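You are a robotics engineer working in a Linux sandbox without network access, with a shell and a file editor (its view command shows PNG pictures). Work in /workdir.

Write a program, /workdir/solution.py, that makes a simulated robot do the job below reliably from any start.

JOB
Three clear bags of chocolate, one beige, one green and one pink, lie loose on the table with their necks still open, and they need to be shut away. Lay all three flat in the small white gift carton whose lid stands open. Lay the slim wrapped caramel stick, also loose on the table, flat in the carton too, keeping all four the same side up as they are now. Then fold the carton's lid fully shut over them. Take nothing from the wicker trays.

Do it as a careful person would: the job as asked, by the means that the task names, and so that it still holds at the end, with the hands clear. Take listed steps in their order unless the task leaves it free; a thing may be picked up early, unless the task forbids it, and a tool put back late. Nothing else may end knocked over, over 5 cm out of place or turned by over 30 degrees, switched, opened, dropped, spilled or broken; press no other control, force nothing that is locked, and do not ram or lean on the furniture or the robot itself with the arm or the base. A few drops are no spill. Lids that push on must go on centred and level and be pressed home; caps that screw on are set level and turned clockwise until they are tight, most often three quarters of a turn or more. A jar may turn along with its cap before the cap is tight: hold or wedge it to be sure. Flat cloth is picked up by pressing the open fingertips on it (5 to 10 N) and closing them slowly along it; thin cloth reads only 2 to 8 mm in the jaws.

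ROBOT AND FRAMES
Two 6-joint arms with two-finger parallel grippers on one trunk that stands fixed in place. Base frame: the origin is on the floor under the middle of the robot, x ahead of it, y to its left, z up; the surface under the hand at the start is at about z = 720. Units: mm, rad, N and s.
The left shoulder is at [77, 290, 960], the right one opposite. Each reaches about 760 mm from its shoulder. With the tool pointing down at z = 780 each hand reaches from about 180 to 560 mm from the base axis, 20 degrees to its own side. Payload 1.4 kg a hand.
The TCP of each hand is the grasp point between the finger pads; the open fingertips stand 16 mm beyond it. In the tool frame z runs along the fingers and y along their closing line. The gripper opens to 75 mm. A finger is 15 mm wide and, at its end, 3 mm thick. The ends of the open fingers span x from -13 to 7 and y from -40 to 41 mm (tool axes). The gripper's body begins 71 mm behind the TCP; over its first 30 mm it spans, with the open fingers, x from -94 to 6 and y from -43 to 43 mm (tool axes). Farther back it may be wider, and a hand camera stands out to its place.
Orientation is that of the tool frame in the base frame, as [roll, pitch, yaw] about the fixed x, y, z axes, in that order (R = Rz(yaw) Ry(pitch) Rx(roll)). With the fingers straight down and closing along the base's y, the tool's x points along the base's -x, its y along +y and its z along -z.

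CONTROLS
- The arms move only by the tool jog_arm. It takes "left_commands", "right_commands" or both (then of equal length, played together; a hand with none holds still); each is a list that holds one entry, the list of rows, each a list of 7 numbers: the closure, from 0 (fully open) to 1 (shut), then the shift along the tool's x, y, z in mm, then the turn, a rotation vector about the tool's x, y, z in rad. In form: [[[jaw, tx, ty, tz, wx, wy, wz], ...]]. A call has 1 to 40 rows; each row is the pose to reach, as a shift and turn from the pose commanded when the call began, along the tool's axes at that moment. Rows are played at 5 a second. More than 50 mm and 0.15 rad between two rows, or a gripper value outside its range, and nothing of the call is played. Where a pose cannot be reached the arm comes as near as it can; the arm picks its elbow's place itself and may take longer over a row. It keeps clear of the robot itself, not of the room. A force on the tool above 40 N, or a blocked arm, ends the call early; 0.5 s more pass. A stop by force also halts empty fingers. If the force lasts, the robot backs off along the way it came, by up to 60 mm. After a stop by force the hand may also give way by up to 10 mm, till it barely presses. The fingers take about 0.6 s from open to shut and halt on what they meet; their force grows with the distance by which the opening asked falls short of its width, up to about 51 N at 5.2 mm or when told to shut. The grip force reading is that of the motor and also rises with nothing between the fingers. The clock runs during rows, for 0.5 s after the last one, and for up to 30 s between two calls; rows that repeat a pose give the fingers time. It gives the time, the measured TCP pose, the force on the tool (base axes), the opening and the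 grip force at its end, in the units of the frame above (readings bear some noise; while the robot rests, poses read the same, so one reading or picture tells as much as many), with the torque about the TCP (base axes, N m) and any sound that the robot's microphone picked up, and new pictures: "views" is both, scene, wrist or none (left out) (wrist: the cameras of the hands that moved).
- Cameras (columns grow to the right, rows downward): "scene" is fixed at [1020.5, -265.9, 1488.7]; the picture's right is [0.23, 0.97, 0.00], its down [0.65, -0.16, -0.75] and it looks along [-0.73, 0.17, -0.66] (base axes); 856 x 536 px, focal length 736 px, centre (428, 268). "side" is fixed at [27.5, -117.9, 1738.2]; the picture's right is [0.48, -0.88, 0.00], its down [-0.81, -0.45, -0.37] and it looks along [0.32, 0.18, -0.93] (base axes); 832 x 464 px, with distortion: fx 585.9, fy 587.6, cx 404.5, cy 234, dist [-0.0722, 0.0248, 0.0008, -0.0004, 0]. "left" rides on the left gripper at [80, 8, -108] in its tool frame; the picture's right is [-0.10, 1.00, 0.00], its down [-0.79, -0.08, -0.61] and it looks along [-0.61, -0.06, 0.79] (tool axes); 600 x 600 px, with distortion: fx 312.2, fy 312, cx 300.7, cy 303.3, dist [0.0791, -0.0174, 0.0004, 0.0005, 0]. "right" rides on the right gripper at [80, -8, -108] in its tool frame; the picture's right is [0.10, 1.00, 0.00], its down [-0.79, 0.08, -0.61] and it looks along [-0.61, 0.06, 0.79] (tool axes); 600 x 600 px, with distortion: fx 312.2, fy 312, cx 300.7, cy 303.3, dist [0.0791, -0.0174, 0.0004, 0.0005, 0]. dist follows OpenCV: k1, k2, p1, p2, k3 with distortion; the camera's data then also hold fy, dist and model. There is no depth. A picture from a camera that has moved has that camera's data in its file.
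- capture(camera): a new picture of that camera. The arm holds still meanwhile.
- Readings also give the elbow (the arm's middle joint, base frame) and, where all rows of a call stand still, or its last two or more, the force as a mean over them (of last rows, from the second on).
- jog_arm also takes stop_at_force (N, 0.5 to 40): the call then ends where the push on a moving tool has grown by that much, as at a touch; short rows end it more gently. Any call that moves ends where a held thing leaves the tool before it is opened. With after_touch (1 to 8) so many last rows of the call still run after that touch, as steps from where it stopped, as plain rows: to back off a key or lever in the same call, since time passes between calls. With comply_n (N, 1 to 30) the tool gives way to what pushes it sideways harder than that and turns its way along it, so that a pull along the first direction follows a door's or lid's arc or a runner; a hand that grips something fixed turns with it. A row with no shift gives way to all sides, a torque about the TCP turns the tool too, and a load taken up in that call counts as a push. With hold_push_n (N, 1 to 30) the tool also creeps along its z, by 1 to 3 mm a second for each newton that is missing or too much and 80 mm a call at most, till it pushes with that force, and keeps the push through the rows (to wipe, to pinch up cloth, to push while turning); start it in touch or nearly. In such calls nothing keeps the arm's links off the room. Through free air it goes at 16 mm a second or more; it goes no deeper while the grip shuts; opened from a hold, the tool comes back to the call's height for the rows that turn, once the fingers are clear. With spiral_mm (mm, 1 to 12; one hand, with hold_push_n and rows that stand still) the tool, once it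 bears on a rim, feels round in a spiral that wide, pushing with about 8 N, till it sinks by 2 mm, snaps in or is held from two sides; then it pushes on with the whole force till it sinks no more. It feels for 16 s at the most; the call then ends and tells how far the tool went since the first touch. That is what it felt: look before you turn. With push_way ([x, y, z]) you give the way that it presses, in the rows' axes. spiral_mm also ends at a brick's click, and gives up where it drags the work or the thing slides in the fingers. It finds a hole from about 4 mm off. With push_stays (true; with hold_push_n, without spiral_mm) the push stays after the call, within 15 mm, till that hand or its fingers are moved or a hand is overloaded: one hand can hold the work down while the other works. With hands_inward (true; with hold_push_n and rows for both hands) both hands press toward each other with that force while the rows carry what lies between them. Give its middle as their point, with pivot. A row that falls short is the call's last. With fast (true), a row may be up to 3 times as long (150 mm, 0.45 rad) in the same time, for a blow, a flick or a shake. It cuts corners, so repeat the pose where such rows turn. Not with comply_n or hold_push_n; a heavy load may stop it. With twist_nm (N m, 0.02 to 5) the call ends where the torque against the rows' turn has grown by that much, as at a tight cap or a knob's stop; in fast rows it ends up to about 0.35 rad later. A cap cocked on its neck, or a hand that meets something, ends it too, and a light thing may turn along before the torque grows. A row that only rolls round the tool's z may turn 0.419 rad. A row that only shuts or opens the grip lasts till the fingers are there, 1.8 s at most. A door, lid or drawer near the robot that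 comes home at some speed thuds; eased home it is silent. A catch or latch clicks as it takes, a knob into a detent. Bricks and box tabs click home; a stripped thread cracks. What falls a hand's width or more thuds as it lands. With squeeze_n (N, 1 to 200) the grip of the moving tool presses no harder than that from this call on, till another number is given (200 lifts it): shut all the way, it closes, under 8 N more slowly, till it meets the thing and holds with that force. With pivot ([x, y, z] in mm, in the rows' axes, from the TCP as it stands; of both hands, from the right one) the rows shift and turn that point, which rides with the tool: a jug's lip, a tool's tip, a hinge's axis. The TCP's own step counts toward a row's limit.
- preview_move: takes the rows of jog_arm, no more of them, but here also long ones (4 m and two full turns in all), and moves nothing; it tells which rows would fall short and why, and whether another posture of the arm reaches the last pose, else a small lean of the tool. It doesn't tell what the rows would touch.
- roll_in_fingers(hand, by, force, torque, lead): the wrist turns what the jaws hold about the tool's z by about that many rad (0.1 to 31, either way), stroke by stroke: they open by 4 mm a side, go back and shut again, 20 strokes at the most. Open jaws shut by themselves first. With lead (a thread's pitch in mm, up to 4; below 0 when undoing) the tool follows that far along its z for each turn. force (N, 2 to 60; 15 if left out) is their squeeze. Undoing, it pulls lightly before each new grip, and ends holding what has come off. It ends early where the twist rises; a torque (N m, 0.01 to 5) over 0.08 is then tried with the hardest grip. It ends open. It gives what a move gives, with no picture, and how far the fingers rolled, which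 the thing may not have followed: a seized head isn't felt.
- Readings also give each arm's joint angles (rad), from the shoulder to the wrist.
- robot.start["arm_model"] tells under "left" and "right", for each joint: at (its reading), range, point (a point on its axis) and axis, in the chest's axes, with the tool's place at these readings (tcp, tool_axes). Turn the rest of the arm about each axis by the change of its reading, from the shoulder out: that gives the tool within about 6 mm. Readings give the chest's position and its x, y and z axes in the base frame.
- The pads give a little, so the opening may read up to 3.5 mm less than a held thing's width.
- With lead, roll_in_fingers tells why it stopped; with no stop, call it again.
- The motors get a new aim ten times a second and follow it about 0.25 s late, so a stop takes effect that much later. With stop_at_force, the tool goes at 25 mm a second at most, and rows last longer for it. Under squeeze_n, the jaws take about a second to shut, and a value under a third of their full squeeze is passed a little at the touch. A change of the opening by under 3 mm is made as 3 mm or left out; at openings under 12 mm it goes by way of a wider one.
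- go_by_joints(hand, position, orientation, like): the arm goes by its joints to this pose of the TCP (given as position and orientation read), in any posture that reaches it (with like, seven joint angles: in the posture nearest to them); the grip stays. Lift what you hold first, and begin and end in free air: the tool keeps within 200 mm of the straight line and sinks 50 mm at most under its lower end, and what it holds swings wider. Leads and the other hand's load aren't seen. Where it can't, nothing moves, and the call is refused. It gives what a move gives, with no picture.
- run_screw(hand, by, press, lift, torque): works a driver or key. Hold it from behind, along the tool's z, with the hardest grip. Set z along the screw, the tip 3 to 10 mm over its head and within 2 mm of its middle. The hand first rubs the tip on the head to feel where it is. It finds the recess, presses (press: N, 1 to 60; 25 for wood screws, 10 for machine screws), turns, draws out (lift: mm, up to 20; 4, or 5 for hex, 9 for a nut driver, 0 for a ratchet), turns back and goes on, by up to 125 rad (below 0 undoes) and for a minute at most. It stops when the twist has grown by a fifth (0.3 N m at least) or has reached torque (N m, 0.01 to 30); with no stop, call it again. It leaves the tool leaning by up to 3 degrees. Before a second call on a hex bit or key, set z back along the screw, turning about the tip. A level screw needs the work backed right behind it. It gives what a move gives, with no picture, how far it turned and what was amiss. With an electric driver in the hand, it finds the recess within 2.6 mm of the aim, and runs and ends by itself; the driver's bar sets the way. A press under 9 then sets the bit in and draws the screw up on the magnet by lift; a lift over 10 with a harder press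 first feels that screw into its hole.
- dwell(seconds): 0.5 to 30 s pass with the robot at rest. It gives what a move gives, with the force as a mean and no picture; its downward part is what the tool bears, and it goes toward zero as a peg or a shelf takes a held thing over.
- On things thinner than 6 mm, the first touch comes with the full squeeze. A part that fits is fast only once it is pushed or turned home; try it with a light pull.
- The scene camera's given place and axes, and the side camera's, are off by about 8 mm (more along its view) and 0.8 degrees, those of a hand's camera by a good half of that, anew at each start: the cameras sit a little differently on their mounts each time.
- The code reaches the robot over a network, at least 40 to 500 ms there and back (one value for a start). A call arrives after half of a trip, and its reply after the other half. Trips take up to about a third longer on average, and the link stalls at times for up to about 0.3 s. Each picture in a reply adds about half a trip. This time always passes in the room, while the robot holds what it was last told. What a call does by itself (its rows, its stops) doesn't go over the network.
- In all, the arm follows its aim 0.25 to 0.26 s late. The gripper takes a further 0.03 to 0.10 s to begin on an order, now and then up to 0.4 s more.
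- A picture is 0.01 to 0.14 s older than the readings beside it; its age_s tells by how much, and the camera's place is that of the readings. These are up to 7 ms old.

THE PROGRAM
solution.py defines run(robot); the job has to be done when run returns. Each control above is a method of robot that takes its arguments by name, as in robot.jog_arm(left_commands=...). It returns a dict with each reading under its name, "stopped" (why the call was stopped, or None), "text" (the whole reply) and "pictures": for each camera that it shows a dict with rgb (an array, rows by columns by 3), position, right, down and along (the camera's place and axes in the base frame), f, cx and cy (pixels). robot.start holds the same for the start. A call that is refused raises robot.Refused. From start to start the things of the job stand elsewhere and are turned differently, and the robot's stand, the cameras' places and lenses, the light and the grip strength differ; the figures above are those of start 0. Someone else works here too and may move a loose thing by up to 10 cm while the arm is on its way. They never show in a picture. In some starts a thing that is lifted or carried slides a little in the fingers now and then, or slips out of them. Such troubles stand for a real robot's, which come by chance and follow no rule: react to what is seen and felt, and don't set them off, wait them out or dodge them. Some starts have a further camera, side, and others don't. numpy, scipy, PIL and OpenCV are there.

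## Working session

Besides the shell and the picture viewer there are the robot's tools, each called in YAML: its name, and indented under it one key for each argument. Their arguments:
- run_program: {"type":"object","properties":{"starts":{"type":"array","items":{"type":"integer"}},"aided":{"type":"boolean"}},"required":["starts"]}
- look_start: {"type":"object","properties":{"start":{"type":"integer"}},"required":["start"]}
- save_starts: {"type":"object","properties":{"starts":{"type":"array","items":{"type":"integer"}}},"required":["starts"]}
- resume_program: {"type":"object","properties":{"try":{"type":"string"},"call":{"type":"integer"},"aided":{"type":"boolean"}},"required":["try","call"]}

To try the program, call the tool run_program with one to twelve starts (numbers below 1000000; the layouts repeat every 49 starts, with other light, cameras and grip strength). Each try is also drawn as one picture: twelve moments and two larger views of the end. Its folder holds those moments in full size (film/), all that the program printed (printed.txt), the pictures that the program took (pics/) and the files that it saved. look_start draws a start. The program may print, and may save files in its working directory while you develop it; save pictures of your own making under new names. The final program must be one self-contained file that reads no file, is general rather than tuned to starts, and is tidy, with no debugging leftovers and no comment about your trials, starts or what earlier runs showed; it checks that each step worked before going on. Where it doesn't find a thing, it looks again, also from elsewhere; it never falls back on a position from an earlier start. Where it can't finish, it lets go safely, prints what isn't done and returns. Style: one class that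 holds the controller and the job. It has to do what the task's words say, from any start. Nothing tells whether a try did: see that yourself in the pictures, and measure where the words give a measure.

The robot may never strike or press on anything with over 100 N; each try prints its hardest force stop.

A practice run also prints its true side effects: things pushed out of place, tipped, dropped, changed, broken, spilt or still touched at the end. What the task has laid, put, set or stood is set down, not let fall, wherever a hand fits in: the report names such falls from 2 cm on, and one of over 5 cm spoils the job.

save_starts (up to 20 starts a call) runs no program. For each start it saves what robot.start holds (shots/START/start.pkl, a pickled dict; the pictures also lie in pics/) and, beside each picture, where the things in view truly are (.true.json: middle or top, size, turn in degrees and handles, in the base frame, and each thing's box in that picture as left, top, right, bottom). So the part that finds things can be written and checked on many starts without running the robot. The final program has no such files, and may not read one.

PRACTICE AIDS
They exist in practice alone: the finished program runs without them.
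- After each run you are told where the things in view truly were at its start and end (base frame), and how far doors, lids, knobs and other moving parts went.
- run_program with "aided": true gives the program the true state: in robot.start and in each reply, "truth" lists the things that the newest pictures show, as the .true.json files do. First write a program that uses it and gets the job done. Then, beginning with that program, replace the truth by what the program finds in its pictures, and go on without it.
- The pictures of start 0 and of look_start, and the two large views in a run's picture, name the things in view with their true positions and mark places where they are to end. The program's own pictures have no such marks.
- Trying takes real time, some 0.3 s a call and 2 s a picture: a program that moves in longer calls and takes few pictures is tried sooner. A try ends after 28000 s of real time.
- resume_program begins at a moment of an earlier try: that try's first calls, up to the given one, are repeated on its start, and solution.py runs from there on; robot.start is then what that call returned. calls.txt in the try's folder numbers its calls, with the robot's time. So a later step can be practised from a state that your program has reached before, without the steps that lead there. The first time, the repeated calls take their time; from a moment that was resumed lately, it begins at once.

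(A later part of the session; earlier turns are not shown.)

```bash
cd /workdir && ls && ls runs | tail -30 && cat src/f_job.py
```

```text
L.sh
an1.py
an2.py
an3.py
an4.py
an5.py
an6.py
build.sh
cal.pkl
cal5.pkl
clut
dry.py
dry2.py
ed.py
exp1.py
exp2.py
exp3.py
exp4.py
explib.py
fits.pkl
kin.py
mont.py
p1.py
p2.py
pics
prog.py
rep.py
runs
shots
solution.py
src
src_v1
src_v2
src_v3
src_v4
start0
summ.py
t1.py
t10.py
t11.py
t12.py
t13.py
t14.py
t15.py
t16.py
t17.py
t18.py
t19.py
t2.py
t20.py
t21.py
t22.py
t23.py
t24.py
t25.py
t26.py
t27.py
t28.py
t29.py
t3.py
t30.py
t31.npy
t31.py
t32.pkl
t32.py
t33.py
t34.py
t35.py
t36.pkl
t36.py
t37.py
t38.py
t39.py
t4.py
t40.py
t41.py
t42.py
t43.py
t44.py
t5.py
t6.py
t7.py
t8.py
t9.py
t_plan.py
t_see.py
t_see2.py
t_see3.py
v
vis.py
021_start59
021_start63
021_start65
021_start67
021_start72
022_start116
022_start121
022_start126
022_start58
022_start66
022_start67
023_start30
023_start31
023_start32
023_start33
023_start34
023_start35
024_start36
024_start37
024_start38
024_start39
024_start40
024_start41
025_start42
025_start43
025_start44
025_start45
026_start46
026_start47
026_start48

    # ------------------------------------------------------------------ getting ready

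    def park(self, arm):
        """Draw an arm back, high and to its own side, with its camera on the table."""
        side = HANDS[arm.hand]
        self.travel(arm, self.joints_for(arm, hand_pose(shift(330, 300 * side, 1005), -0.8 * side, 0.3))[0])
        self.set_jaw(arm, JAW)

    def make_way(self, arm=None):
        """Park every arm but this one."""
        for other in self.arms.values():
            if other is not arm:
                self.park(other)

    def find_carton(self, cameras):
        """Search for the carton with these cameras, and failing that with the hands' from elsewhere."""
        fit = self.search_carton([self.look(name) for name in cameras])
        laden = any(arm.held for arm in self.arms.values())
        for (x, y), arm in product(SEARCH, self.arms.values()):
            if not (fit or laden) and y * HANDS[arm.hand] > -100:
                fit = self.search_carton(self.peek(arm, x, y))
        if not fit:
            raise RuntimeError("the carton is not to be seen")
        return fit

    def prepare(self):
        """Find the carton, calibrate the arms and cameras on it and map the table."""
        self.make_way()
        self.carton = self.find_carton(self.nudges)
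        views = []
        for arm in self.arms.values():
            self.calibrate(arm, views)
        for name in self.nudges:
            view = self.look(name)
            nudge = self.register(view, 60)
            if nudge is not None:
                self.nudges[name] = nudge @ self.nudges[name]
                views.append(view)
        self.note_packets(views)
        self.map_clutter(views)
        self.home = self.carton.frame

    def calibrate(self, arm, views):
        """Add views of the carton from unlike postures till they agree on the arm's errors."""
        for view in self.tour(arm, self.viewpoints(arm, place_of(self.carton.frame, [15, 0, 55])), 12):
            fit = self.sight_carton(view, (0,) if views else (0, np.pi))
            if fit:
                view.carton, view.ridges = inv(view.camera) @ fit.frame, None
                view.weight = np.linalg.cholesky(inv(4 * fit.spread + np.diag([0.5] * 3 + [6e-6] * 3))).T
                views.append(view)
                self.carton.frame = self.fit_arms(views)
                own = [view for view in views if view.name == arm.hand]
                if len(own) >= 5 and max(view.miss for view in views) < 4:
                    return self.park(arm)
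                if len(own) >= 5:
                    del views[np.argmax([view.miss for view in views])]
        raise RuntimeError(f"the {arm.hand} hand's views of the carton disagree")

    def fit_arms(self, views):
        """Fit the arms' errors to their views of the carton and fingertips. Gives the carton's frame."""
        arms = [arm for arm in self.arms.values() if any(view.name == arm.hand for view in views)]
        groups = [[view for view in views if view.name == arm.hand] for arm in arms]
        tips = [self.fingertips(arm, group) for arm, group in zip(arms, groups)]
        cartons = np.array([view.carton for view in views])
        weights = np.array([view.weight for view in views])
        guess = levelled(views[0].camera @ cartons[0])

        def apply(x):
            for arm, own in zip(arms, x[3:].reshape(-1, 21)):
                arm.offset, arm.sag = own[:6] * MISREAD, SAG * (1 + 0.4 * own[6:12])
                arm.mount = arm.given_mount @ pose(3.5 * own[12:15], 0.35 * DEG * own[15:18])
                arm.base += (self.chain(arm, HOME)[0] - self.tool_at(arm, HOME))[:3, 3] + 2 * own[18:]
            carton = guess @ shift(*30 * x[:2]) @ spin("z", x[2] / 20)
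            cameras = np.concatenate([self.tool_at(arm, np.array([view.joints for view in group])) @ arm.mount
                                      for arm, group in zip(arms, groups)])
            errors = inv(carton) @ cameras @ cartons
            return carton, cameras, np.c_[errors[:, :3, 3], turn_of(errors)]

        def misfit(x):
            errors = (weights @ apply(x)[2][..., None]).ravel()
            pixels = [project(group[0], SEEN_TIPS, arm.mount) - seen
                      for arm, group, seen in zip(arms, groups, tips)]
            return np.r_[errors, np.arcsinh(np.ravel(pixels)), x[3:]]

        carton, cameras, errors = apply(least_squares(misfit, np.zeros(3 + 21 * len(arms)), max_nfev=30).x)
        for view, camera, error in zip(views, cameras, errors):
            view.camera, view.miss = camera, norm(error[:3])
        return carton

    def peek(self, arm, x, y):
        """Look at a place on the table from some side and park again. Gives that view, if any."""
        views = list(self.tour(arm, self.random.permutation(self.viewpoints(arm, (x, y, TABLE + 5))[:30]), 1))
        self.park(arm)
        return views

    def survey(self):
        """With both arms out of the way, see where the carton and the loose packets are now."""
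        self.make_way()
        views = [self.look(name) for name in (*self.nudges, *HANDS)]
        self.track_carton(views)
        self.note_packets(views)
        return views

    def push(self, plan, deepest):
        """Come down with shut fingers beside a thing and slide it along."""
        arm = plan.arm
        self.make_way(arm)
        self.set_jaw(arm, 0)
        self.travel(arm, self.joints_for(arm, shift(z=40) @ plan.tools[0])[0])
        self.slide(arm, shift(z=26) @ plan.tools[0])
        height = self.lower(arm, plan.tools[0], deepest)
        self.follow(arm, self.joints_for(arm, shift(z=0.6 * height - 3) @ plan.tools[1:])[0], 6)
        self.lift(arm, 45)

    def shove_carton(self, away):
        """Slide the carton a little, about this way, to make room for a hand. Tells whether it could."""
        plan = self.plan_shove(away)
        if np.isfinite(plan.cost):
            self.push(plan, 0)
        return np.isfinite(plan.cost)

    # ------------------------------------------------------------------ packing

    def find(self, shape):
        """The loose packet of this shape that is best taken next, looked for till one shows."""
        def doubt(packet):
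            return 20 * ramp(packet.score, 1.8, 1.25)

        def found():
            return [packet for packet in self.loose if packet.shape is shape]

        views = self.survey()
        for (x, y), arm in product([packet.frame[:2, 3] for packet in found()] + SEARCH, self.arms.values()):
            if y * HANDS[arm.hand] > -100 and not any(doubt(packet) < 12 for packet in found()):
                views += self.peek(arm, x, y)
                self.note_packets(views)
        if not found():
            raise RuntimeError(f"no loose {shape.name} is to be seen")
        return min(found(), key=lambda packet: self.plan_grip(packet).cost + doubt(packet))

    def find_stray(self):
        """Locate from two sides the packet that slipped or was laid askew; it may lie on something."""
        self.survey()
        stray, sights = self.stray, []
        arm, shape = stray.arm, stray.shape
        ends = np.array([[shape.sweet_at + x * shape.sweet[0], 0, shape.thick - 1] for x in (-1, 1)])
        postures = self.viewpoints(arm, place_of(levelled(stray.frame), [0, 0, 15]), (230, 280), 30)
        for view in self.tour(arm, postures[:40], 5):
            self.register(view, 12)
            packet = self.fit_stray(view)
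            if packet.sweet < 0.45 or packet.colour < 0.5:
                continue
            sights.append(np.vstack([view.camera[:3, 3], carry(packet.frame, ends)]))
            for earlier in sights[:-1]:
                eyes, feet, necks = np.stack([earlier, sights[-1]], 1)
                found = np.array([crossing(eyes, feet), crossing(eyes, necks)])
                way, miss = found[1] - found[0], project(view, found) - project(view, sights[-1][1:])
                if (norm(eyes[1] - eyes[0]) > 70 and abs(miss).max() < 4
                        and abs(norm(way) - 2 * shape.sweet[0]) < 6):
                    stray.frame = packet.frame = self.settle(
                        pose(found.mean(0)) @ spin("z", np.arctan2(way[1], way[0]))
                        @ spin("y", -np.arcsin(way[2] / norm(way))) @ pose(-ends.mean(0)))
                    self.loose = [other for other in self.loose if apart(other.frame, packet.frame) > 30]
                    return packet
        self.stray = None
        raise RuntimeError(f"the {shape.name} is not where it was left")

    def settle(self, frame):
        """A measured frame, made level if it lies about flat on the table or on the stack."""
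        level = self.stack_height() if self.in_carton(frame) else 0
        flat = abs(frame[2, 3] - TABLE - level) < 5 and abs(frame[2, 0]) < 0.12
        return shift(z=level) @ levelled(frame) if flat else frame

    def refind(self, view, packet):
        """Bring a packet's frame and colour up to date by a view from close by.

        Its size in the picture tells its distance, which makes up for an error in the hand's height.
        """
        looks = (0.3, packet.rosy) if self.stray else (1.0, None)
        rough = self.fit_packet(view, packet.shape, shift(z=5) @ packet.frame, 26, 9 * DEG, *looks).frame
        frames = along_ray(view, rough, rough[2, 3] + span(12, 3))
        seen = self.best_packet(view, packet.shape, frames, 10, 4 * DEG, *looks)
        if seen.total < 0.85 or apart(rough, packet.frame) > 24:
            raise RuntimeError(f"the {packet.shape.name} is not where it was seen")
        packet.frame, packet.rosy = shift(z=(packet.frame - seen.frame)[2, 3]) @ seen.frame, seen.rosy

    def hover(self, arm, frame, near):
        """Bring a hand's camera close over a frame, in a posture near this one. Tells whether it could."""
        choices = self.viewpoints(arm, place_of(frame, [0, 0, 5]), (230, 280, 340), 30)[:25]
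        if len(choices):
            self.travel(arm, choices[norm(choices - near, axis=1).argmin()])
        return len(choices) > 0

    def approach(self, packet):
        """Bring the hand that is to take a packet near it. Gives the plan for the grip."""
        plan, arm = self.plan_grip(packet), None
        for _ in range(2):
            if plan.arm is not arm and np.isfinite(plan.cost):
                arm = plan.arm
                self.make_way(arm)
                if self.hover(arm, packet.frame, self.joints_for(arm, packet.frame @ plan.grip)[0]):
                    self.refind(self.look(arm.hand), packet)
                plan = self.plan_grip(packet)
        return plan

    def make_room(self, packet, cost):
        """Where a grip is awkward, slide the packet or else the carton. Tells whether it did."""
        if cost > 3 and packet.frame[2, 3] < TABLE + 1 and not self.in_carton(packet.frame):
            plan = self.plan_nudge(packet)
            if plan.cost < cost:
                self.push(plan, 20)
                self.stray = None
                return True
        if np.isfinite(cost):
            return False
        away = (self.carton.frame - packet.frame)[:2, 3]
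        if norm(away) > 200 or not self.shove_carton(away):
            raise RuntimeError(f"no grip brings the {packet.shape.name} to the carton")
        return True

    def pick(self, packet, plan):
        """Grip a packet by its long edges, with the fingertips on what it lies on, and lift it."""
        arm, neck = plan.arm, packet.frame[:3, 0]
        self.tried.append((arm.hand, self.joints_for(arm, packet.frame @ plan.grip)[0]))
        self.make_way(arm)
        self.set_jaw(arm, plan.opening)
        self.travel(arm, self.joints_for(arm, shift(z=34) @ packet.frame @ plan.grip)[0])
        self.refind(self.look(arm.hand), packet)
        if neck @ packet.frame[:3, 0] < 0:
            raise RuntimeError(f"the {packet.shape.name} seems to lie the other way round")
        self.slide(arm, shift(z=22) @ packet.frame @ plan.grip)
        self.lower(arm, packet.frame @ plan.grip, 20 if packet.frame[2, 3] < TABLE + 5 else 4)
        self.set_jaw(arm, 0)
        if not self.holds(arm, packet.shape):
            raise RuntimeError(f"the {arm.hand} hand has missed the {packet.shape.name}")
        arm.held = Record(shape=packet.shape, rosy=packet.rosy, frame=inv(plan.hold),
                          origin=packet.frame @ plan.hold)
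        self.loose, self.stray = [other for other in self.loose if other is not packet], None
        self.lift(arm, 35)
        self.check_hold(arm, self.look(arm.hand), 1.0)

    def holds(self, arm, shape):
        return -6 < self.opening(arm) - shape.grip < 10

    def check_hold(self, arm, view, film):
        """Feel that the packet is still in the fingers and, unless it shows edge on, see how it lies."""
        held, tool = arm.held, self.tool_at(arm)
        if not self.holds(arm, held.shape):
            raise RuntimeError(f"the {held.shape.name} has slipped out of the {arm.hand} hand")
        if (inv(held.frame) @ arm.mount)[2, 3] < 42:
            return
        squashed = Record(**vars(held.shape))
        squashed.film, squashed.sweet = np.array([squashed.film, squashed.sweet]) * [1, 0.9]
        hanging = tool @ held.frame @ shift(z=-3)
        seen = self.fit_packet(view, squashed, hanging, 18, 15.5 * DEG, film, held.rosy)
        if seen.sweet < 0.35:
            raise RuntimeError(f"the {held.shape.name} lies askew in the {arm.hand} hand")
        held.frame = held.frame @ inv(hanging) @ seen.frame

    def landing(self, arm, spots):
        """The tool pose that lays the held packet on the stack or, given spots, on one or else back."""
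        shape = arm.held.shape
        frames, price = self.berths(shape) if spots is None else (spots, 0)
        tools = frames @ inv(arm.held.frame)
        cost = price + self.rate(arm, tools, shape.grip + RELEASE, 40)
        cost += 0.3 * norm(self.joints_for(arm, tools)[0] - self.joints(arm), axis=1)
        if np.isfinite(cost).any():
            return tools[cost.argmin()]
        if spots is None:
            raise RuntimeError(f"the {shape.name} can't be laid in as it is held")
        return arm.held.origin

    def set_down(self, arm, tool, rise):
        """Come straight down by rise to the tool pose, let go at the touch and go up again."""
        self.travel(arm, self.joints_for(arm, shift(z=rise) @ tool)[0])
        self.slide(arm, shift(z=rise - 4) @ tool)
        self.slide(arm, shift(z=17) @ tool)
        if not -14 < self.lower(arm, tool, 20) < 12:
            raise RuntimeError(f"the {arm.held.shape.name} does not come to rest where it should")
        self.set_jaw(arm, self.opening(arm) + RELEASE)
        self.part_with(arm, False)
        self.lift(arm, rise + 10)
        self.set_jaw(arm, JAW)

    def part_with(self, arm, fallen):
        """Note that a hand is empty; its packet is stray till it is known where that lies."""
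        held, arm.held = arm.held, None
        self.stray = Record(arm=arm, shape=held.shape, rosy=held.rosy, fallen=fallen,
                            frame=self.tool_at(arm) @ held.frame)

    def set_aside(self, arm, spots):
        """Lay the held packet on one of these spots on the table."""
        self.set_down(arm, self.landing(arm, spots), 32)
        if not self.in_carton(self.stray.frame):
            self.stray = None

    def lay(self, arm):
        """Lay the held packet on the stack in the carton. Gives it as it is then seen."""
        held, level = arm.held, self.stack_height()
        tool = self.landing(arm, None)
        self.travel(arm, self.joints_for(arm, shift(*20 * tool[:2, 0], RIM + 28 - level) @ tool)[0])
        view = self.look(arm.hand)
        self.check_hold(arm, view, 0.0)
        cover(view.hidden, project(view, carry(self.tool_at(arm) @ held.frame, outline_of(held.shape)[:10])))
        self.track_carton([view])
        self.set_down(arm, self.landing(arm, None), RIM + 16 - level)
        frame = shift(z=level) @ levelled(self.stray.frame)
        self.hover(arm, frame, self.joints(arm))
        view = self.look(arm.hand)
        self.register(view, 12)
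        return self.fit_packet(view, held.shape, frame, 24, 15.5 * DEG, 0.0, held.rosy)

    def count_in(self, packet, across=16):
        """Count a packet as packed if it lies flat in the carton and this near its middle line."""
        frame = inv(self.carton.frame) @ packet.frame
        inside = (abs(carry(frame, outline_of(packet.shape))) < [HALF_WIDTH, HALF_LENGTH - 6, RIM + 2]).all()
        if not (inside and packet.sweet > 0.5 and abs(frame[0, 3]) < across):
            return False
        self.packed.append(Record(shape=packet.shape, frame=frame))
        self.stray, self.tried = None, []
        return True

    def leave_stray(self, packet):
        """Count a stray packet in, unless it fell or lies off the stack and the fingers get round it."""
        if not self.stray.fallen and self.count_in(packet):
            return True
        if self.plan_grip(packet).cost < 6 or not self.count_in(packet, HALF_WIDTH):
            return False
        print(f"The {packet.shape.name} can't be laid anew and stays as it lies, perhaps not flat.")
        return True

    def pack(self, shape):
        """Bring one more packet into the carton, by way of the table if one grip won't do."""
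        for _ in range(4):
            packet = self.find_stray() if self.stray else self.find(shape)
            if self.stray and self.leave_stray(packet):
                return
            plan = self.approach(packet)
            if self.make_room(packet, plan.cost):
                continue
            self.pick(packet, plan)
            if plan.spot is not None:
                self.set_aside(plan.arm, plan.spot[None])
            elif self.count_in(self.lay(plan.arm)):
                return
        raise RuntimeError(f"the {shape.name} does not lie in the carton")

    # ------------------------------------------------------------------ the lid

    def see_lid(self, arm):
        """Look at the carton and measure how far its lid stands open."""
        for view in self.tour(arm, self.viewpoints(arm, place_of(self.carton.frame, [0, 0, RIM]))[:30], 3):
            fits = [self.match_carton([view], self.carton.frame, lids * DEG, 40, 15.5 * DEG)[0]
                    for lids in (np.arange(2), np.arange(4, 40, 4), np.arange(40, 125, 6))]
            fit = self.best_fit([max(fits, key=lambda fit: fit.share)], 0.7)
            if fit:
                self.carton = Record(frame=levelled(fit.frame), lid=max(fit.lid, 0))
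                return
        raise RuntimeError("the lid is not to be seen")

    def shut_lid(self):
        """Fold the lid down with the fingertips, press it home and see that it is shut."""
        self.survey()
        plan = self.plan_fold()
        if plan.cost > 4 and self.shove_carton(np.array([1.0, 0])):
            self.survey()
            plan = self.plan_fold()
        if not np.isfinite(plan.cost):
            raise RuntimeError("no hand reaches round the lid")
        arm, tools = plan.arm, plan.tools
        self.set_jaw(arm, 0)
        joints = self.joints_for(arm, tools)[0]
        self.travel(arm, joints[0])
        self.follow(arm, joints[1:], 8)
        self.lower(arm, shift(z=TABLE + RIM + 1 - place_of(tools[-1], TIP)[2]) @ tools[-1], 24, firm=1.6)
        self.lift(arm, 60)
        self.carton.lid = 0.0
        self.see_lid(arm)
        if self.carton.lid > 3 * DEG:
            raise RuntimeError(f"the lid stands {self.carton.lid / DEG:.0f} degrees open")

    # ------------------------------------------------------------------ the job

    def let_go(self):
        """After a failed step: put back what is held, open the hands and raise them."""
        for arm in self.arms.values():
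            if arm.held and self.holds(arm, arm.held.shape):
                self.set_aside(arm, self.free_spots())
            elif arm.held:
                self.part_with(arm, True)
            depth = TABLE + RIM + 10 - place_of(self.tool_at(arm), TIP)[2]
            if depth > 0:
                self.set_jaw(arm, max(arm.jaw, self.opening(arm) + RELEASE))
                self.lift(arm, depth + 12)

    def attempt(self, step, *arguments):
        """Do a step, anew after each setback. Tells whether it was done."""
        for _ in range(7):
            try:
                self.let_go()
                step(*arguments)
                return True
            except (RuntimeError, np.linalg.LinAlgError, self.robot.Refused) as setback:
                print(f"Setback: {setback}.")
        return False

    def run(self):
        steps = [("finding the carton", self.prepare)]
        steps += [(f"laying the {which} bag in", self.pack, BAG) for which in ("first", "second", "third")]
        steps += [("laying the caramel stick in", self.pack, STICK), ("shutting the lid", self.shut_lid)]
        while steps and self.attempt(*steps[0][1:]):
            del steps[0]
        for arm in self.arms.values():
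            self.attempt(self.park, arm)
        print("Not done: " + ", ".join(step[0] for step in steps) + "." if steps else "The job is done.")


def run(robot):
    CartonPacker(robot).run()
```

```bash
cd /workdir && cat src/e_plan.py
```

```text
    # ------------------------------------------------------------------ keeping clear

    def balls(self, arm, joints, opening, held=None):
        """Middles and radii of balls that fill the fingers (tips first), hand, wrist and load."""
        tool, points, _ = self.chain(arm, joints + self.misreading(arm, joints))
        fingers = np.vstack(FINGER_BALLS[:, None] * [[1, 1, 1, 1], [1, -1, 1, 1]])
        hand = np.vstack([fingers, PALM_BALLS])
        wrist = [[0.3, 0.7, 0], [0, 1, 0], [0, 0, 1]] @ points[..., 2:5, :]
        load = carry(held.frame, outline_of(held.shape)) if held else np.zeros((0, 3))
        middles = np.concatenate([carry(tool, hand[:, :3]), wrist, carry(tool, load)], -2) + arm.base
        spread = np.multiply.outer(opening / 2, np.sign(fingers[:, 1:2]))
        middles[..., :len(fingers), :] += spread * tool[..., None, :3, 1]
        return middles, np.r_[hand[:, 3], 34, 46, 48, np.full(len(load), 8)]

    def carton_boxes(self, lid):
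        """Frames and half sizes of the carton's walls, lid and flap."""
        boxes = []
        for face in carton_faces(lid)[[0, 1, 2, 3, 5, 6]]:
            sides = face[[1, 3]] - face[0]
            u, v = sides / norm(sides, axis=1, keepdims=True)
            boxes.append((self.carton.frame @ from_axes(face.mean(0), [u, v, np.cross(u, v)]),
                          np.r_[norm(sides, axis=1) / 2, 1]))
        return boxes

    def robot_boxes(self, arm):
        """Frames and half sizes of boxes round the rest of the robot."""
        boxes = [(pose(middle + arm.base), half) for middle, half in TRUNK]
        boxes.append((pose(arm.points[0]), (60, 60, 300)))
        return boxes + [(self.tool_at(other) @ shift(z=-110), (120, 70, 130))
                        for other in self.arms.values() if other is not arm]

    def obstacles(self, arm, but=None):
        return self.robot_boxes(arm) + self.packet_boxes(but)

    def packet_boxes(self, but=None):
        return [(p.frame, (*p.shape.film, p.shape.thick)) for p in self.loose if p is not but]

    def neighbours(self, packet):
        return self.packet_boxes(packet) + self.carton_boxes(self.carton.lid)

    @staticmethod
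    def gap(middles, radii, boxes):
        """The least distance from the balls to any of the boxes."""
        points, least = np.ascontiguousarray(middles.reshape(-1, 3).T, np.float32), np.inf
        for frame, half in boxes:
            box = np.float32(np.c_[inv(frame)[:3], half])
            beyond = np.maximum(abs(box[:, :3] @ points + box[:, 3:4]) - box[:, 4:], 0)
            least = np.minimum(least, (beyond * beyond).sum(0))
        return (np.sqrt(least).reshape(middles.shape[:-1]) - radii).min(-1)

    def intrusion(self, middles, radii):
        """How deep the balls reach into space that other things may fill; high up, that counts half."""
        if self.clutter is None:
            return np.zeros(middles.shape[:-2])
        level = np.clip((middles[..., 2] - radii - TABLE) // 20, 1, 14).astype(int)
        depth = radii + 12 + level - self.clutter[(level, *self.cells(middles))]
        return (np.maximum(depth, 0) * np.where(level < 4, 1, 0.5)).max(-1)

    @staticmethod
    def cells(points):
        """Where points lie in the maps of the table, whose cells are 10 mm wide."""
        cell = np.round((np.clip(points[..., :2] - AREA_MIDDLE, np.negative(AREA), AREA) + AREA) / 10)
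        return cell[..., 0].astype(int), cell[..., 1].astype(int)

    def toll(self, arm, ways):
        """Cost of ways through six postures each, and by how much each comes too near to something."""
        joints = np.concatenate([np.linspace(ways[:, i], ways[:, i + 1], count, axis=1)
                                 for i, count in enumerate((8, 11, 16, 11, 8))], 1)
        middles, radii = self.balls(arm, joints, self.opening(arm), arm.held)
        carton = self.carton_boxes(self.carton.lid) if self.carton else []
        pairs = [(ARM_BALLS, self.robot_boxes(arm)), (ARM_BALLS, carton), (None, arm.held and carton),
                 (None, self.packet_boxes()), (None, [(pose(), (2000, 2000, TABLE))])]
        gaps = np.array([self.gap(middles[:, :, :n], radii[:n], boxes) for n, boxes in pairs if boxes])
        steps = norm(np.diff(middles[:, :, [0, ARM_BALLS - 1]], axis=1), axis=-1).mean(-1)
        gone = np.pad(steps, ((0, 0), (1, 0))).cumsum(1)
        # A way that begins or ends close to something has to draw away from it by degrees.
        wanted = np.minimum(*(np.clip(0, gap, gap + way / 3) + way / 12 - 2
                              for gap, way in ((gaps[..., :1], gone), (gaps[..., -1:], gone[:, -1:] - gone))))
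        short = sum(np.maximum(np.minimum(wanted, room) - gaps, 0) for room in (22, 8, 3)).max(0)
        intrusion, tight = self.intrusion(middles, radii), np.maximum(30 - gaps.min(0), 0)
        lack = np.maximum(short.max(1), (intrusion.max(1) - intrusion[:, [0, -1]].max(1)) / 2)
        cost = gone[:, -1] + 15 * lack ** 2 + 60 * short.mean(1) + 5 * tight.mean(1)
        cost += 20 * np.maximum(steps - 30, 0).max(1) + 10 * intrusion.max(1) + 40 * intrusion.mean(1)
        if arm.held:
            cost += (steps * np.maximum(middles[:, 1:, 0, 2] - TABLE - 75, 0)).sum(1) / 20
        return cost, lack

    def route(self, arm, goal):
        """Joint angles along a short, low and clear way to the goal: a plain one, bent if need be."""
        start = self.joints(arm)
        rise, fall, x, y = grid((0, 35, 80, 150), (0, 35, 130), *[span(170, 85 if arm.held else 120)] * 2)
        first = self.joints_for(arm, shift(z=rise) @ self.tool_at(arm, start))[0]
        last = self.joints_for(arm, shift(z=fall) @ self.tool_at(arm, goal))[0]
        middles = [self.joints_for(arm, shift(x, y) @ self.tool_at(arm, first + part * (last - first)))[0]
                   for part in (0.2, 0.8)]
        ways = np.stack(np.broadcast_arrays(start, first, *middles, last, goal), 1)
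        for spread in (0.35, 0.3, 0.2, 0.2, 0.12, 0.12, 0.06, 0.06):
            cost, lack = self.toll(arm, ways)
            order = np.argsort(cost)
            ways = ways[np.tile(order[:6], 20)]
            if lack[order[0]] < 5:
                break
            bends = self.random.normal(0, spread, (114, 4, 6)) * self.random.random((114, 4, 1)) ** 2
            bent = np.clip(ways[6:, 1:5] + bends, *arm.limits)
            ways[6:, 1:5] = self.joints_for(arm, self.tool_at(arm, bent))[0]
        if lack[order[0]] > 14:
            raise RuntimeError(f"the {arm.hand} arm has no clear way")
        return ways[0, 1:]

    # ------------------------------------------------------------------ choosing poses

    def strain(self, arm, joints, room, gap, intrusion):
        """Cost of postures near the arm's limits, near obstacles or like ones that failed."""
        cost = 2 * ramp(room, 0.2, 0) ** 2 + 4 * ramp(gap, 16, 0) ** 2 + intrusion / 5
        for hand, tried in self.tried:
            cost = cost + (hand == arm.hand) * ramp(abs(joints - tried).max(-1), 0.3, 0)
        return np.where((gap > 2) & (room > 0.02), cost, np.inf)

    def rate(self, arm, tools, opening, rise, but=None):
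        """Cost of coming straight down by rise to each tool pose; infinite where that can't be."""
        joints, room = self.joints_for(arm, tools)
        cost, near = np.full(room.shape, np.inf), room > 0.03
        if not near.any():
            return cost
        joints, opening = joints[near], np.broadcast_to(opening, near.shape)[near]
        boxes = self.obstacles(arm, but) + self.carton_boxes(self.carton.lid)
        way, room = self.joints_for(arm, shift(z=np.linspace(rise, 0, 4))[:, None] @ tools[near])
        # The robot keeps off its own trunk by the pose that it reads, not by the true one.
        gap = self.gap(*self.balls(arm, joints - self.misreading(arm, joints), opening), boxes[:1]) - 6
        for posture in way:
            middles, radii = self.balls(arm, posture, opening)
            over_table = (middles[..., 2] - radii - TABLE + 4)[:, TIP_BALLS:].min(1)
            gap = np.min([gap, over_table, self.gap(middles, radii, boxes)], 0)
        cost[near] = self.strain(arm, joints, room.min(0), gap, self.intrusion(middles, radii))
        return cost

    def viewpoints(self, arm, target, distances=(290, 360, 450), margin=70):
        """Roomy postures in which the hand's camera sees the target past the fingers, best first."""
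        facing, pitch, lean, far = grid(np.arange(24) * 15 * DEG, np.arange(-15, 46, 15) * DEG,
                                        np.arange(-1, 2) * 25 * DEG, distances)
        sight = carry(arm.mount, np.outer(far, [0, -np.sin(20 * DEG), np.cos(20 * DEG)]))
        joints, room = self.joints_for(arm, hand_pose(pose(target), facing, pitch, lean) @ pose(TIP - sight))
        middles, radii = self.balls(arm, joints, JAW)
        good = ((room > 0.1) & ((middles[..., 2] - radii).min(1) > TABLE + 1.8 * margin)
                & (self.gap(middles, radii, self.obstacles(arm)) > margin / 2)
                & (self.intrusion(middles, radii) == 0))
        if self.carton:
            into = inv(self.carton.frame)
            eyes = (into @ self.tool_at(arm, joints) @ arm.mount)[:, :3, 3]
            good &= self.gap(middles, radii, self.carton_boxes(self.carton.lid)) > margin
            good &= unobstructed(place_of(into, target), eyes, self.carton.lid)
        if self.clutter is None:
            good &= norm((middles - arm.points[0])[..., :2], axis=-1).max(1) < 460
            good &= abs(middles[..., 1]).max(1) < 360
        return joints[good][np.argsort((far / 200 + abs(lean) + pitch - room)[good])]

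    def berths(self, shape):
        """Frames in which a packet may come down on the stack in the carton, and their costs."""
        side, swing, roll, nod = grid((-1, 1), np.arange(-2, 3) * 8 * DEG,
                                      np.arange(-2, 3) * 6 * DEG, np.arange(-1, 2) * 4 * DEG)
        height = self.stack_height() + abs(roll) * shape.film[1] + abs(nod) * shape.film[0] / 2
        across = 0.6 * np.clip(self.packed[-1].frame[0, 3], -20, 20) if self.packed else 0
        frames = (self.carton.frame @ shift(across) @ spin("z", side * np.pi / 2 + swing)
                  @ shift(1, 0, height) @ spin("x", roll) @ spin("y", nod))
        return frames, (abs(swing) / 12 + abs(roll) / 6 + abs(nod) / 3) / DEG

    def stack_height(self):
        return FLOOR + sum(packet.shape.thick for packet in self.packed)

    def free_spots(self, packet=None):
        """Frames on bare table where a packet can wait for a better grip."""
        spots = on_table(*grid(np.arange(280, 600, 60), np.arange(-240, 370, 60), np.arange(8) * np.pi / 4))
        bare = self.clutter[0][self.cells(spots[:, :3, 3])] > 70
        return spots[bare & (self.gap(spots[:, None, :3, 3], 80, self.neighbours(packet)) > 0)]

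    def plan_grip(self, packet, frame=None):
        """The hand and grip that best bring a packet into the carton, or else to a spot between."""
        shape, arms = packet.shape, list(self.arms.values())
        frame = packet.frame if frame is None else frame
        along, facing, pitch = (a[:, None] for a in grid((-45, -28, -12, 5, 20), (0, np.pi),
                                                         np.arange(-45, 46, 7.5) * DEG))
        skew, lean, spare = grid(np.linspace(-1, 1, 7) * SKEW, np.arange(-1, 2) * 4 * DEG, (26, 12))
        opening = np.minimum(shape.grip / np.cos(skew) + 20 * np.tan(abs(skew)) + spare, JAW)
        holds = hand_pose(shift(along), facing, pitch)
        grips = hand_pose(shift(along), facing + skew, pitch, lean)
        awkward = ((pitch - 8 * DEG) / (35 * DEG)) ** 2 + ((along + 12) / 28) ** 2
        berths, price = self.berths(shape)
        take = np.array([self.rate(arm, frame @ grips, opening, 60, packet) for arm in arms])
        take += awkward + 1.5 * abs(skew / SKEW) ** 1.5 + abs(lean) / (2.5 * DEG) + (spare < 20)
        straightened = carry(frame @ grips @ inv(holds), outline_of(shape))
        take += 3 * abs(skew / SKEW) * ramp(self.gap(straightened, 8, self.neighbours(packet)), 2, -4)
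        # Both fingers must meet the packet's edges, and nothing else as they close.
        stagger = shape.grip / 2 * np.tan(abs(skew))
        swept = carry(frame @ grips, TIP + np.outer(opening, span(5, 1) / 10)[..., None] * [0, 1, 0])
        take[:, (along - stagger < 12 - shape.film[0]) | (along + stagger > 26)
             | (self.gap(swept, 4, self.neighbours(packet)) < 0)] = np.inf
        put = np.array([self.rate(arm, berths @ holds, shape.grip + RELEASE, 50, packet) for arm in arms])
        # A hand that is pitched far sees its load edge on, and so lays it down less exactly.
        onward, spots = (put + price).min(2, keepdims=True) + 5 * ramp(pitch / DEG, 35, 45), [None]
        if (take + onward).min() > take.min() + 3.5:
            spots += list(self.free_spots(packet))
            rests = [np.array([self.rate(arm, spot @ holds, JAW, 60, packet) for arm in arms])
                     for spot in spots[1:]]
            onward = np.dstack([onward] + [2.5 + apart(spot, frame) / 300 + (rest + awkward + onward).min()
                                           + rest for spot, rest in zip(spots[1:], rests)])
        cost = take.min(2) + onward.min(2)
        i, j = np.unravel_index(cost.argmin(), cost.shape)
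        return Record(cost=cost.min(), arm=arms[i], hold=holds[j, 0], spot=spots[onward[i, j].argmin()],
                      grip=grips[j, take[i, j].argmin()], opening=opening[take[i, j].argmin()])

    def plan_fold(self):
        """The hand, and the tool poses in which its shut fingers lead the lid's edge down."""
        offset, facing, pitch, lean = grid((-45, 0, 45), np.arange(24) * 15 * DEG,
                                           np.arange(-20, 41, 12) * DEG, np.arange(-2, 3) * 15 * DEG)
        hands, lid = hand_pose(np.eye(4), facing, pitch, lean), self.carton.lid
        angles = np.linspace(lid, min(lid, 6 * DEG), int(lid / (10 * DEG)) + 2)
        slant = np.arctan2(-hands[:, 2, 2], hands[:, 0, 2])[:, None]
        edge = shift(HALF_WIDTH - LID * np.cos(angles), offset[:, None], RIM + 3 + LID * np.sin(angles))
        lap = np.minimum(angles, slant)
        arcs = edge @ shift(18 * np.cos(lap), 0, -18 * np.sin(lap)) @ hands[:, None]
        start = shift(32 * np.sin(lid), 0, 20 * max(np.cos(lid), 0)) @ arcs[:, :1]
        tools, costs = self.carton.frame @ np.concatenate([start, arcs], 1), []
        for arm in self.arms.values():
            joints, room = self.joints_for(arm, tools[:, 1:])
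            cost = np.where(room.min(1) > 0.03, self.rate(arm, tools[:, 0], 0.0, 30), np.inf)
            near = np.isfinite(cost)
            middles, radii = self.balls(arm, joints[near], 0.0)
            gaps = [self.gap(middles[:, i, TIP_BALLS:], radii[TIP_BALLS:],
                             self.obstacles(arm) + self.carton_boxes(angle))
                    for i, angle in enumerate(angles)]
            cost[near] += self.strain(arm, joints[near, 0], room[near].min(1), np.min(gaps, 0),
                                      self.intrusion(middles, radii).max(1))
            costs.append(cost + abs(offset) / 60 + 2 * (1 + hands[:, 2, 2]) + np.maximum(hands[:, 0, 0], 0)
                         + 2 * np.maximum(hands[:, 0, 2], 0))
        return self.cheapest(costs, tools)

    def plan_push(self, start, length, but=None):
        """The hand, and the tool poses in which its shut fingertips go along a frame's x axis."""
        facing, pitch, lean = (a[:, None] * DEG
                               for a in grid(range(0, 360, 20), range(-30, 46, 15), (-12, 0, 12)))
        tools = hand_pose(start @ shift(np.linspace(0, length, 3)), facing, pitch, lean)
        return self.cheapest([np.where(self.joints_for(arm, tools[:, -1])[1] > 0.03, 0, np.inf)
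                              + self.rate(arm, tools if but else tools[:, :1], 0.0, 45, but).max(1)
                              + (abs(np.cos(facing)) / 2 + abs(pitch) + abs(lean))[:, 0]
                              for arm in self.arms.values()], tools)

    def plan_shove(self, away):
        """The push from within, on one of its walls, that slides the carton about this way."""
        way = np.round(np.arctan2(*(away @ self.carton.frame[:2, :2])[::-1]) / (np.pi / 2)) * np.pi / 2
        wall = abs(np.cos(way)) * HALF_WIDTH + abs(np.sin(way)) * HALF_LENGTH
        start = self.carton.frame @ spin("z", way) @ shift(wall - 17, 0, RIM - 13)
        length = SHOVE - apart(self.carton.frame, self.home)
        return self.plan_push(start, length + 9) if length > 15 else Record(cost=np.inf)

    def plan_nudge(self, packet):
        """The push that best slides a packet over bare table; its cost takes in the grip after it."""
        plans, boxes = [Record(cost=np.inf)], self.neighbours(packet)
        for side in range(4):
            start = (packet.frame @ shift(side % 2 * packet.shape.sweet_at) @ spin("z", side * np.pi / 2)
                     @ shift(-packet.shape.film[side % 2] - 16))
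            after = pose(NUDGE * start[:3, 0]) @ packet.frame
            outline = carry(after, outline_of(packet.shape))
            track = place_of(start @ shift(np.arange(0, 20, 4)), np.zeros(3))
            if min(self.clutter[0][self.cells(outline)].min(),
                   self.gap(outline, 15, boxes), self.gap(track, 4, boxes)) > 0:
                plans.append(self.plan_push(start, NUDGE + 10, packet))
                if np.isfinite(plans[-1].cost):
                    plans[-1].cost += self.plan_grip(packet, after).cost
        return min(plans, key=lambda plan: plan.cost)

    def cheapest(self, costs, tools):
        i, j = np.unravel_index(np.argmin(costs), np.shape(costs))
        return Record(cost=np.min(costs), arm=list(self.arms.values())[i], tools=tools[j])
```

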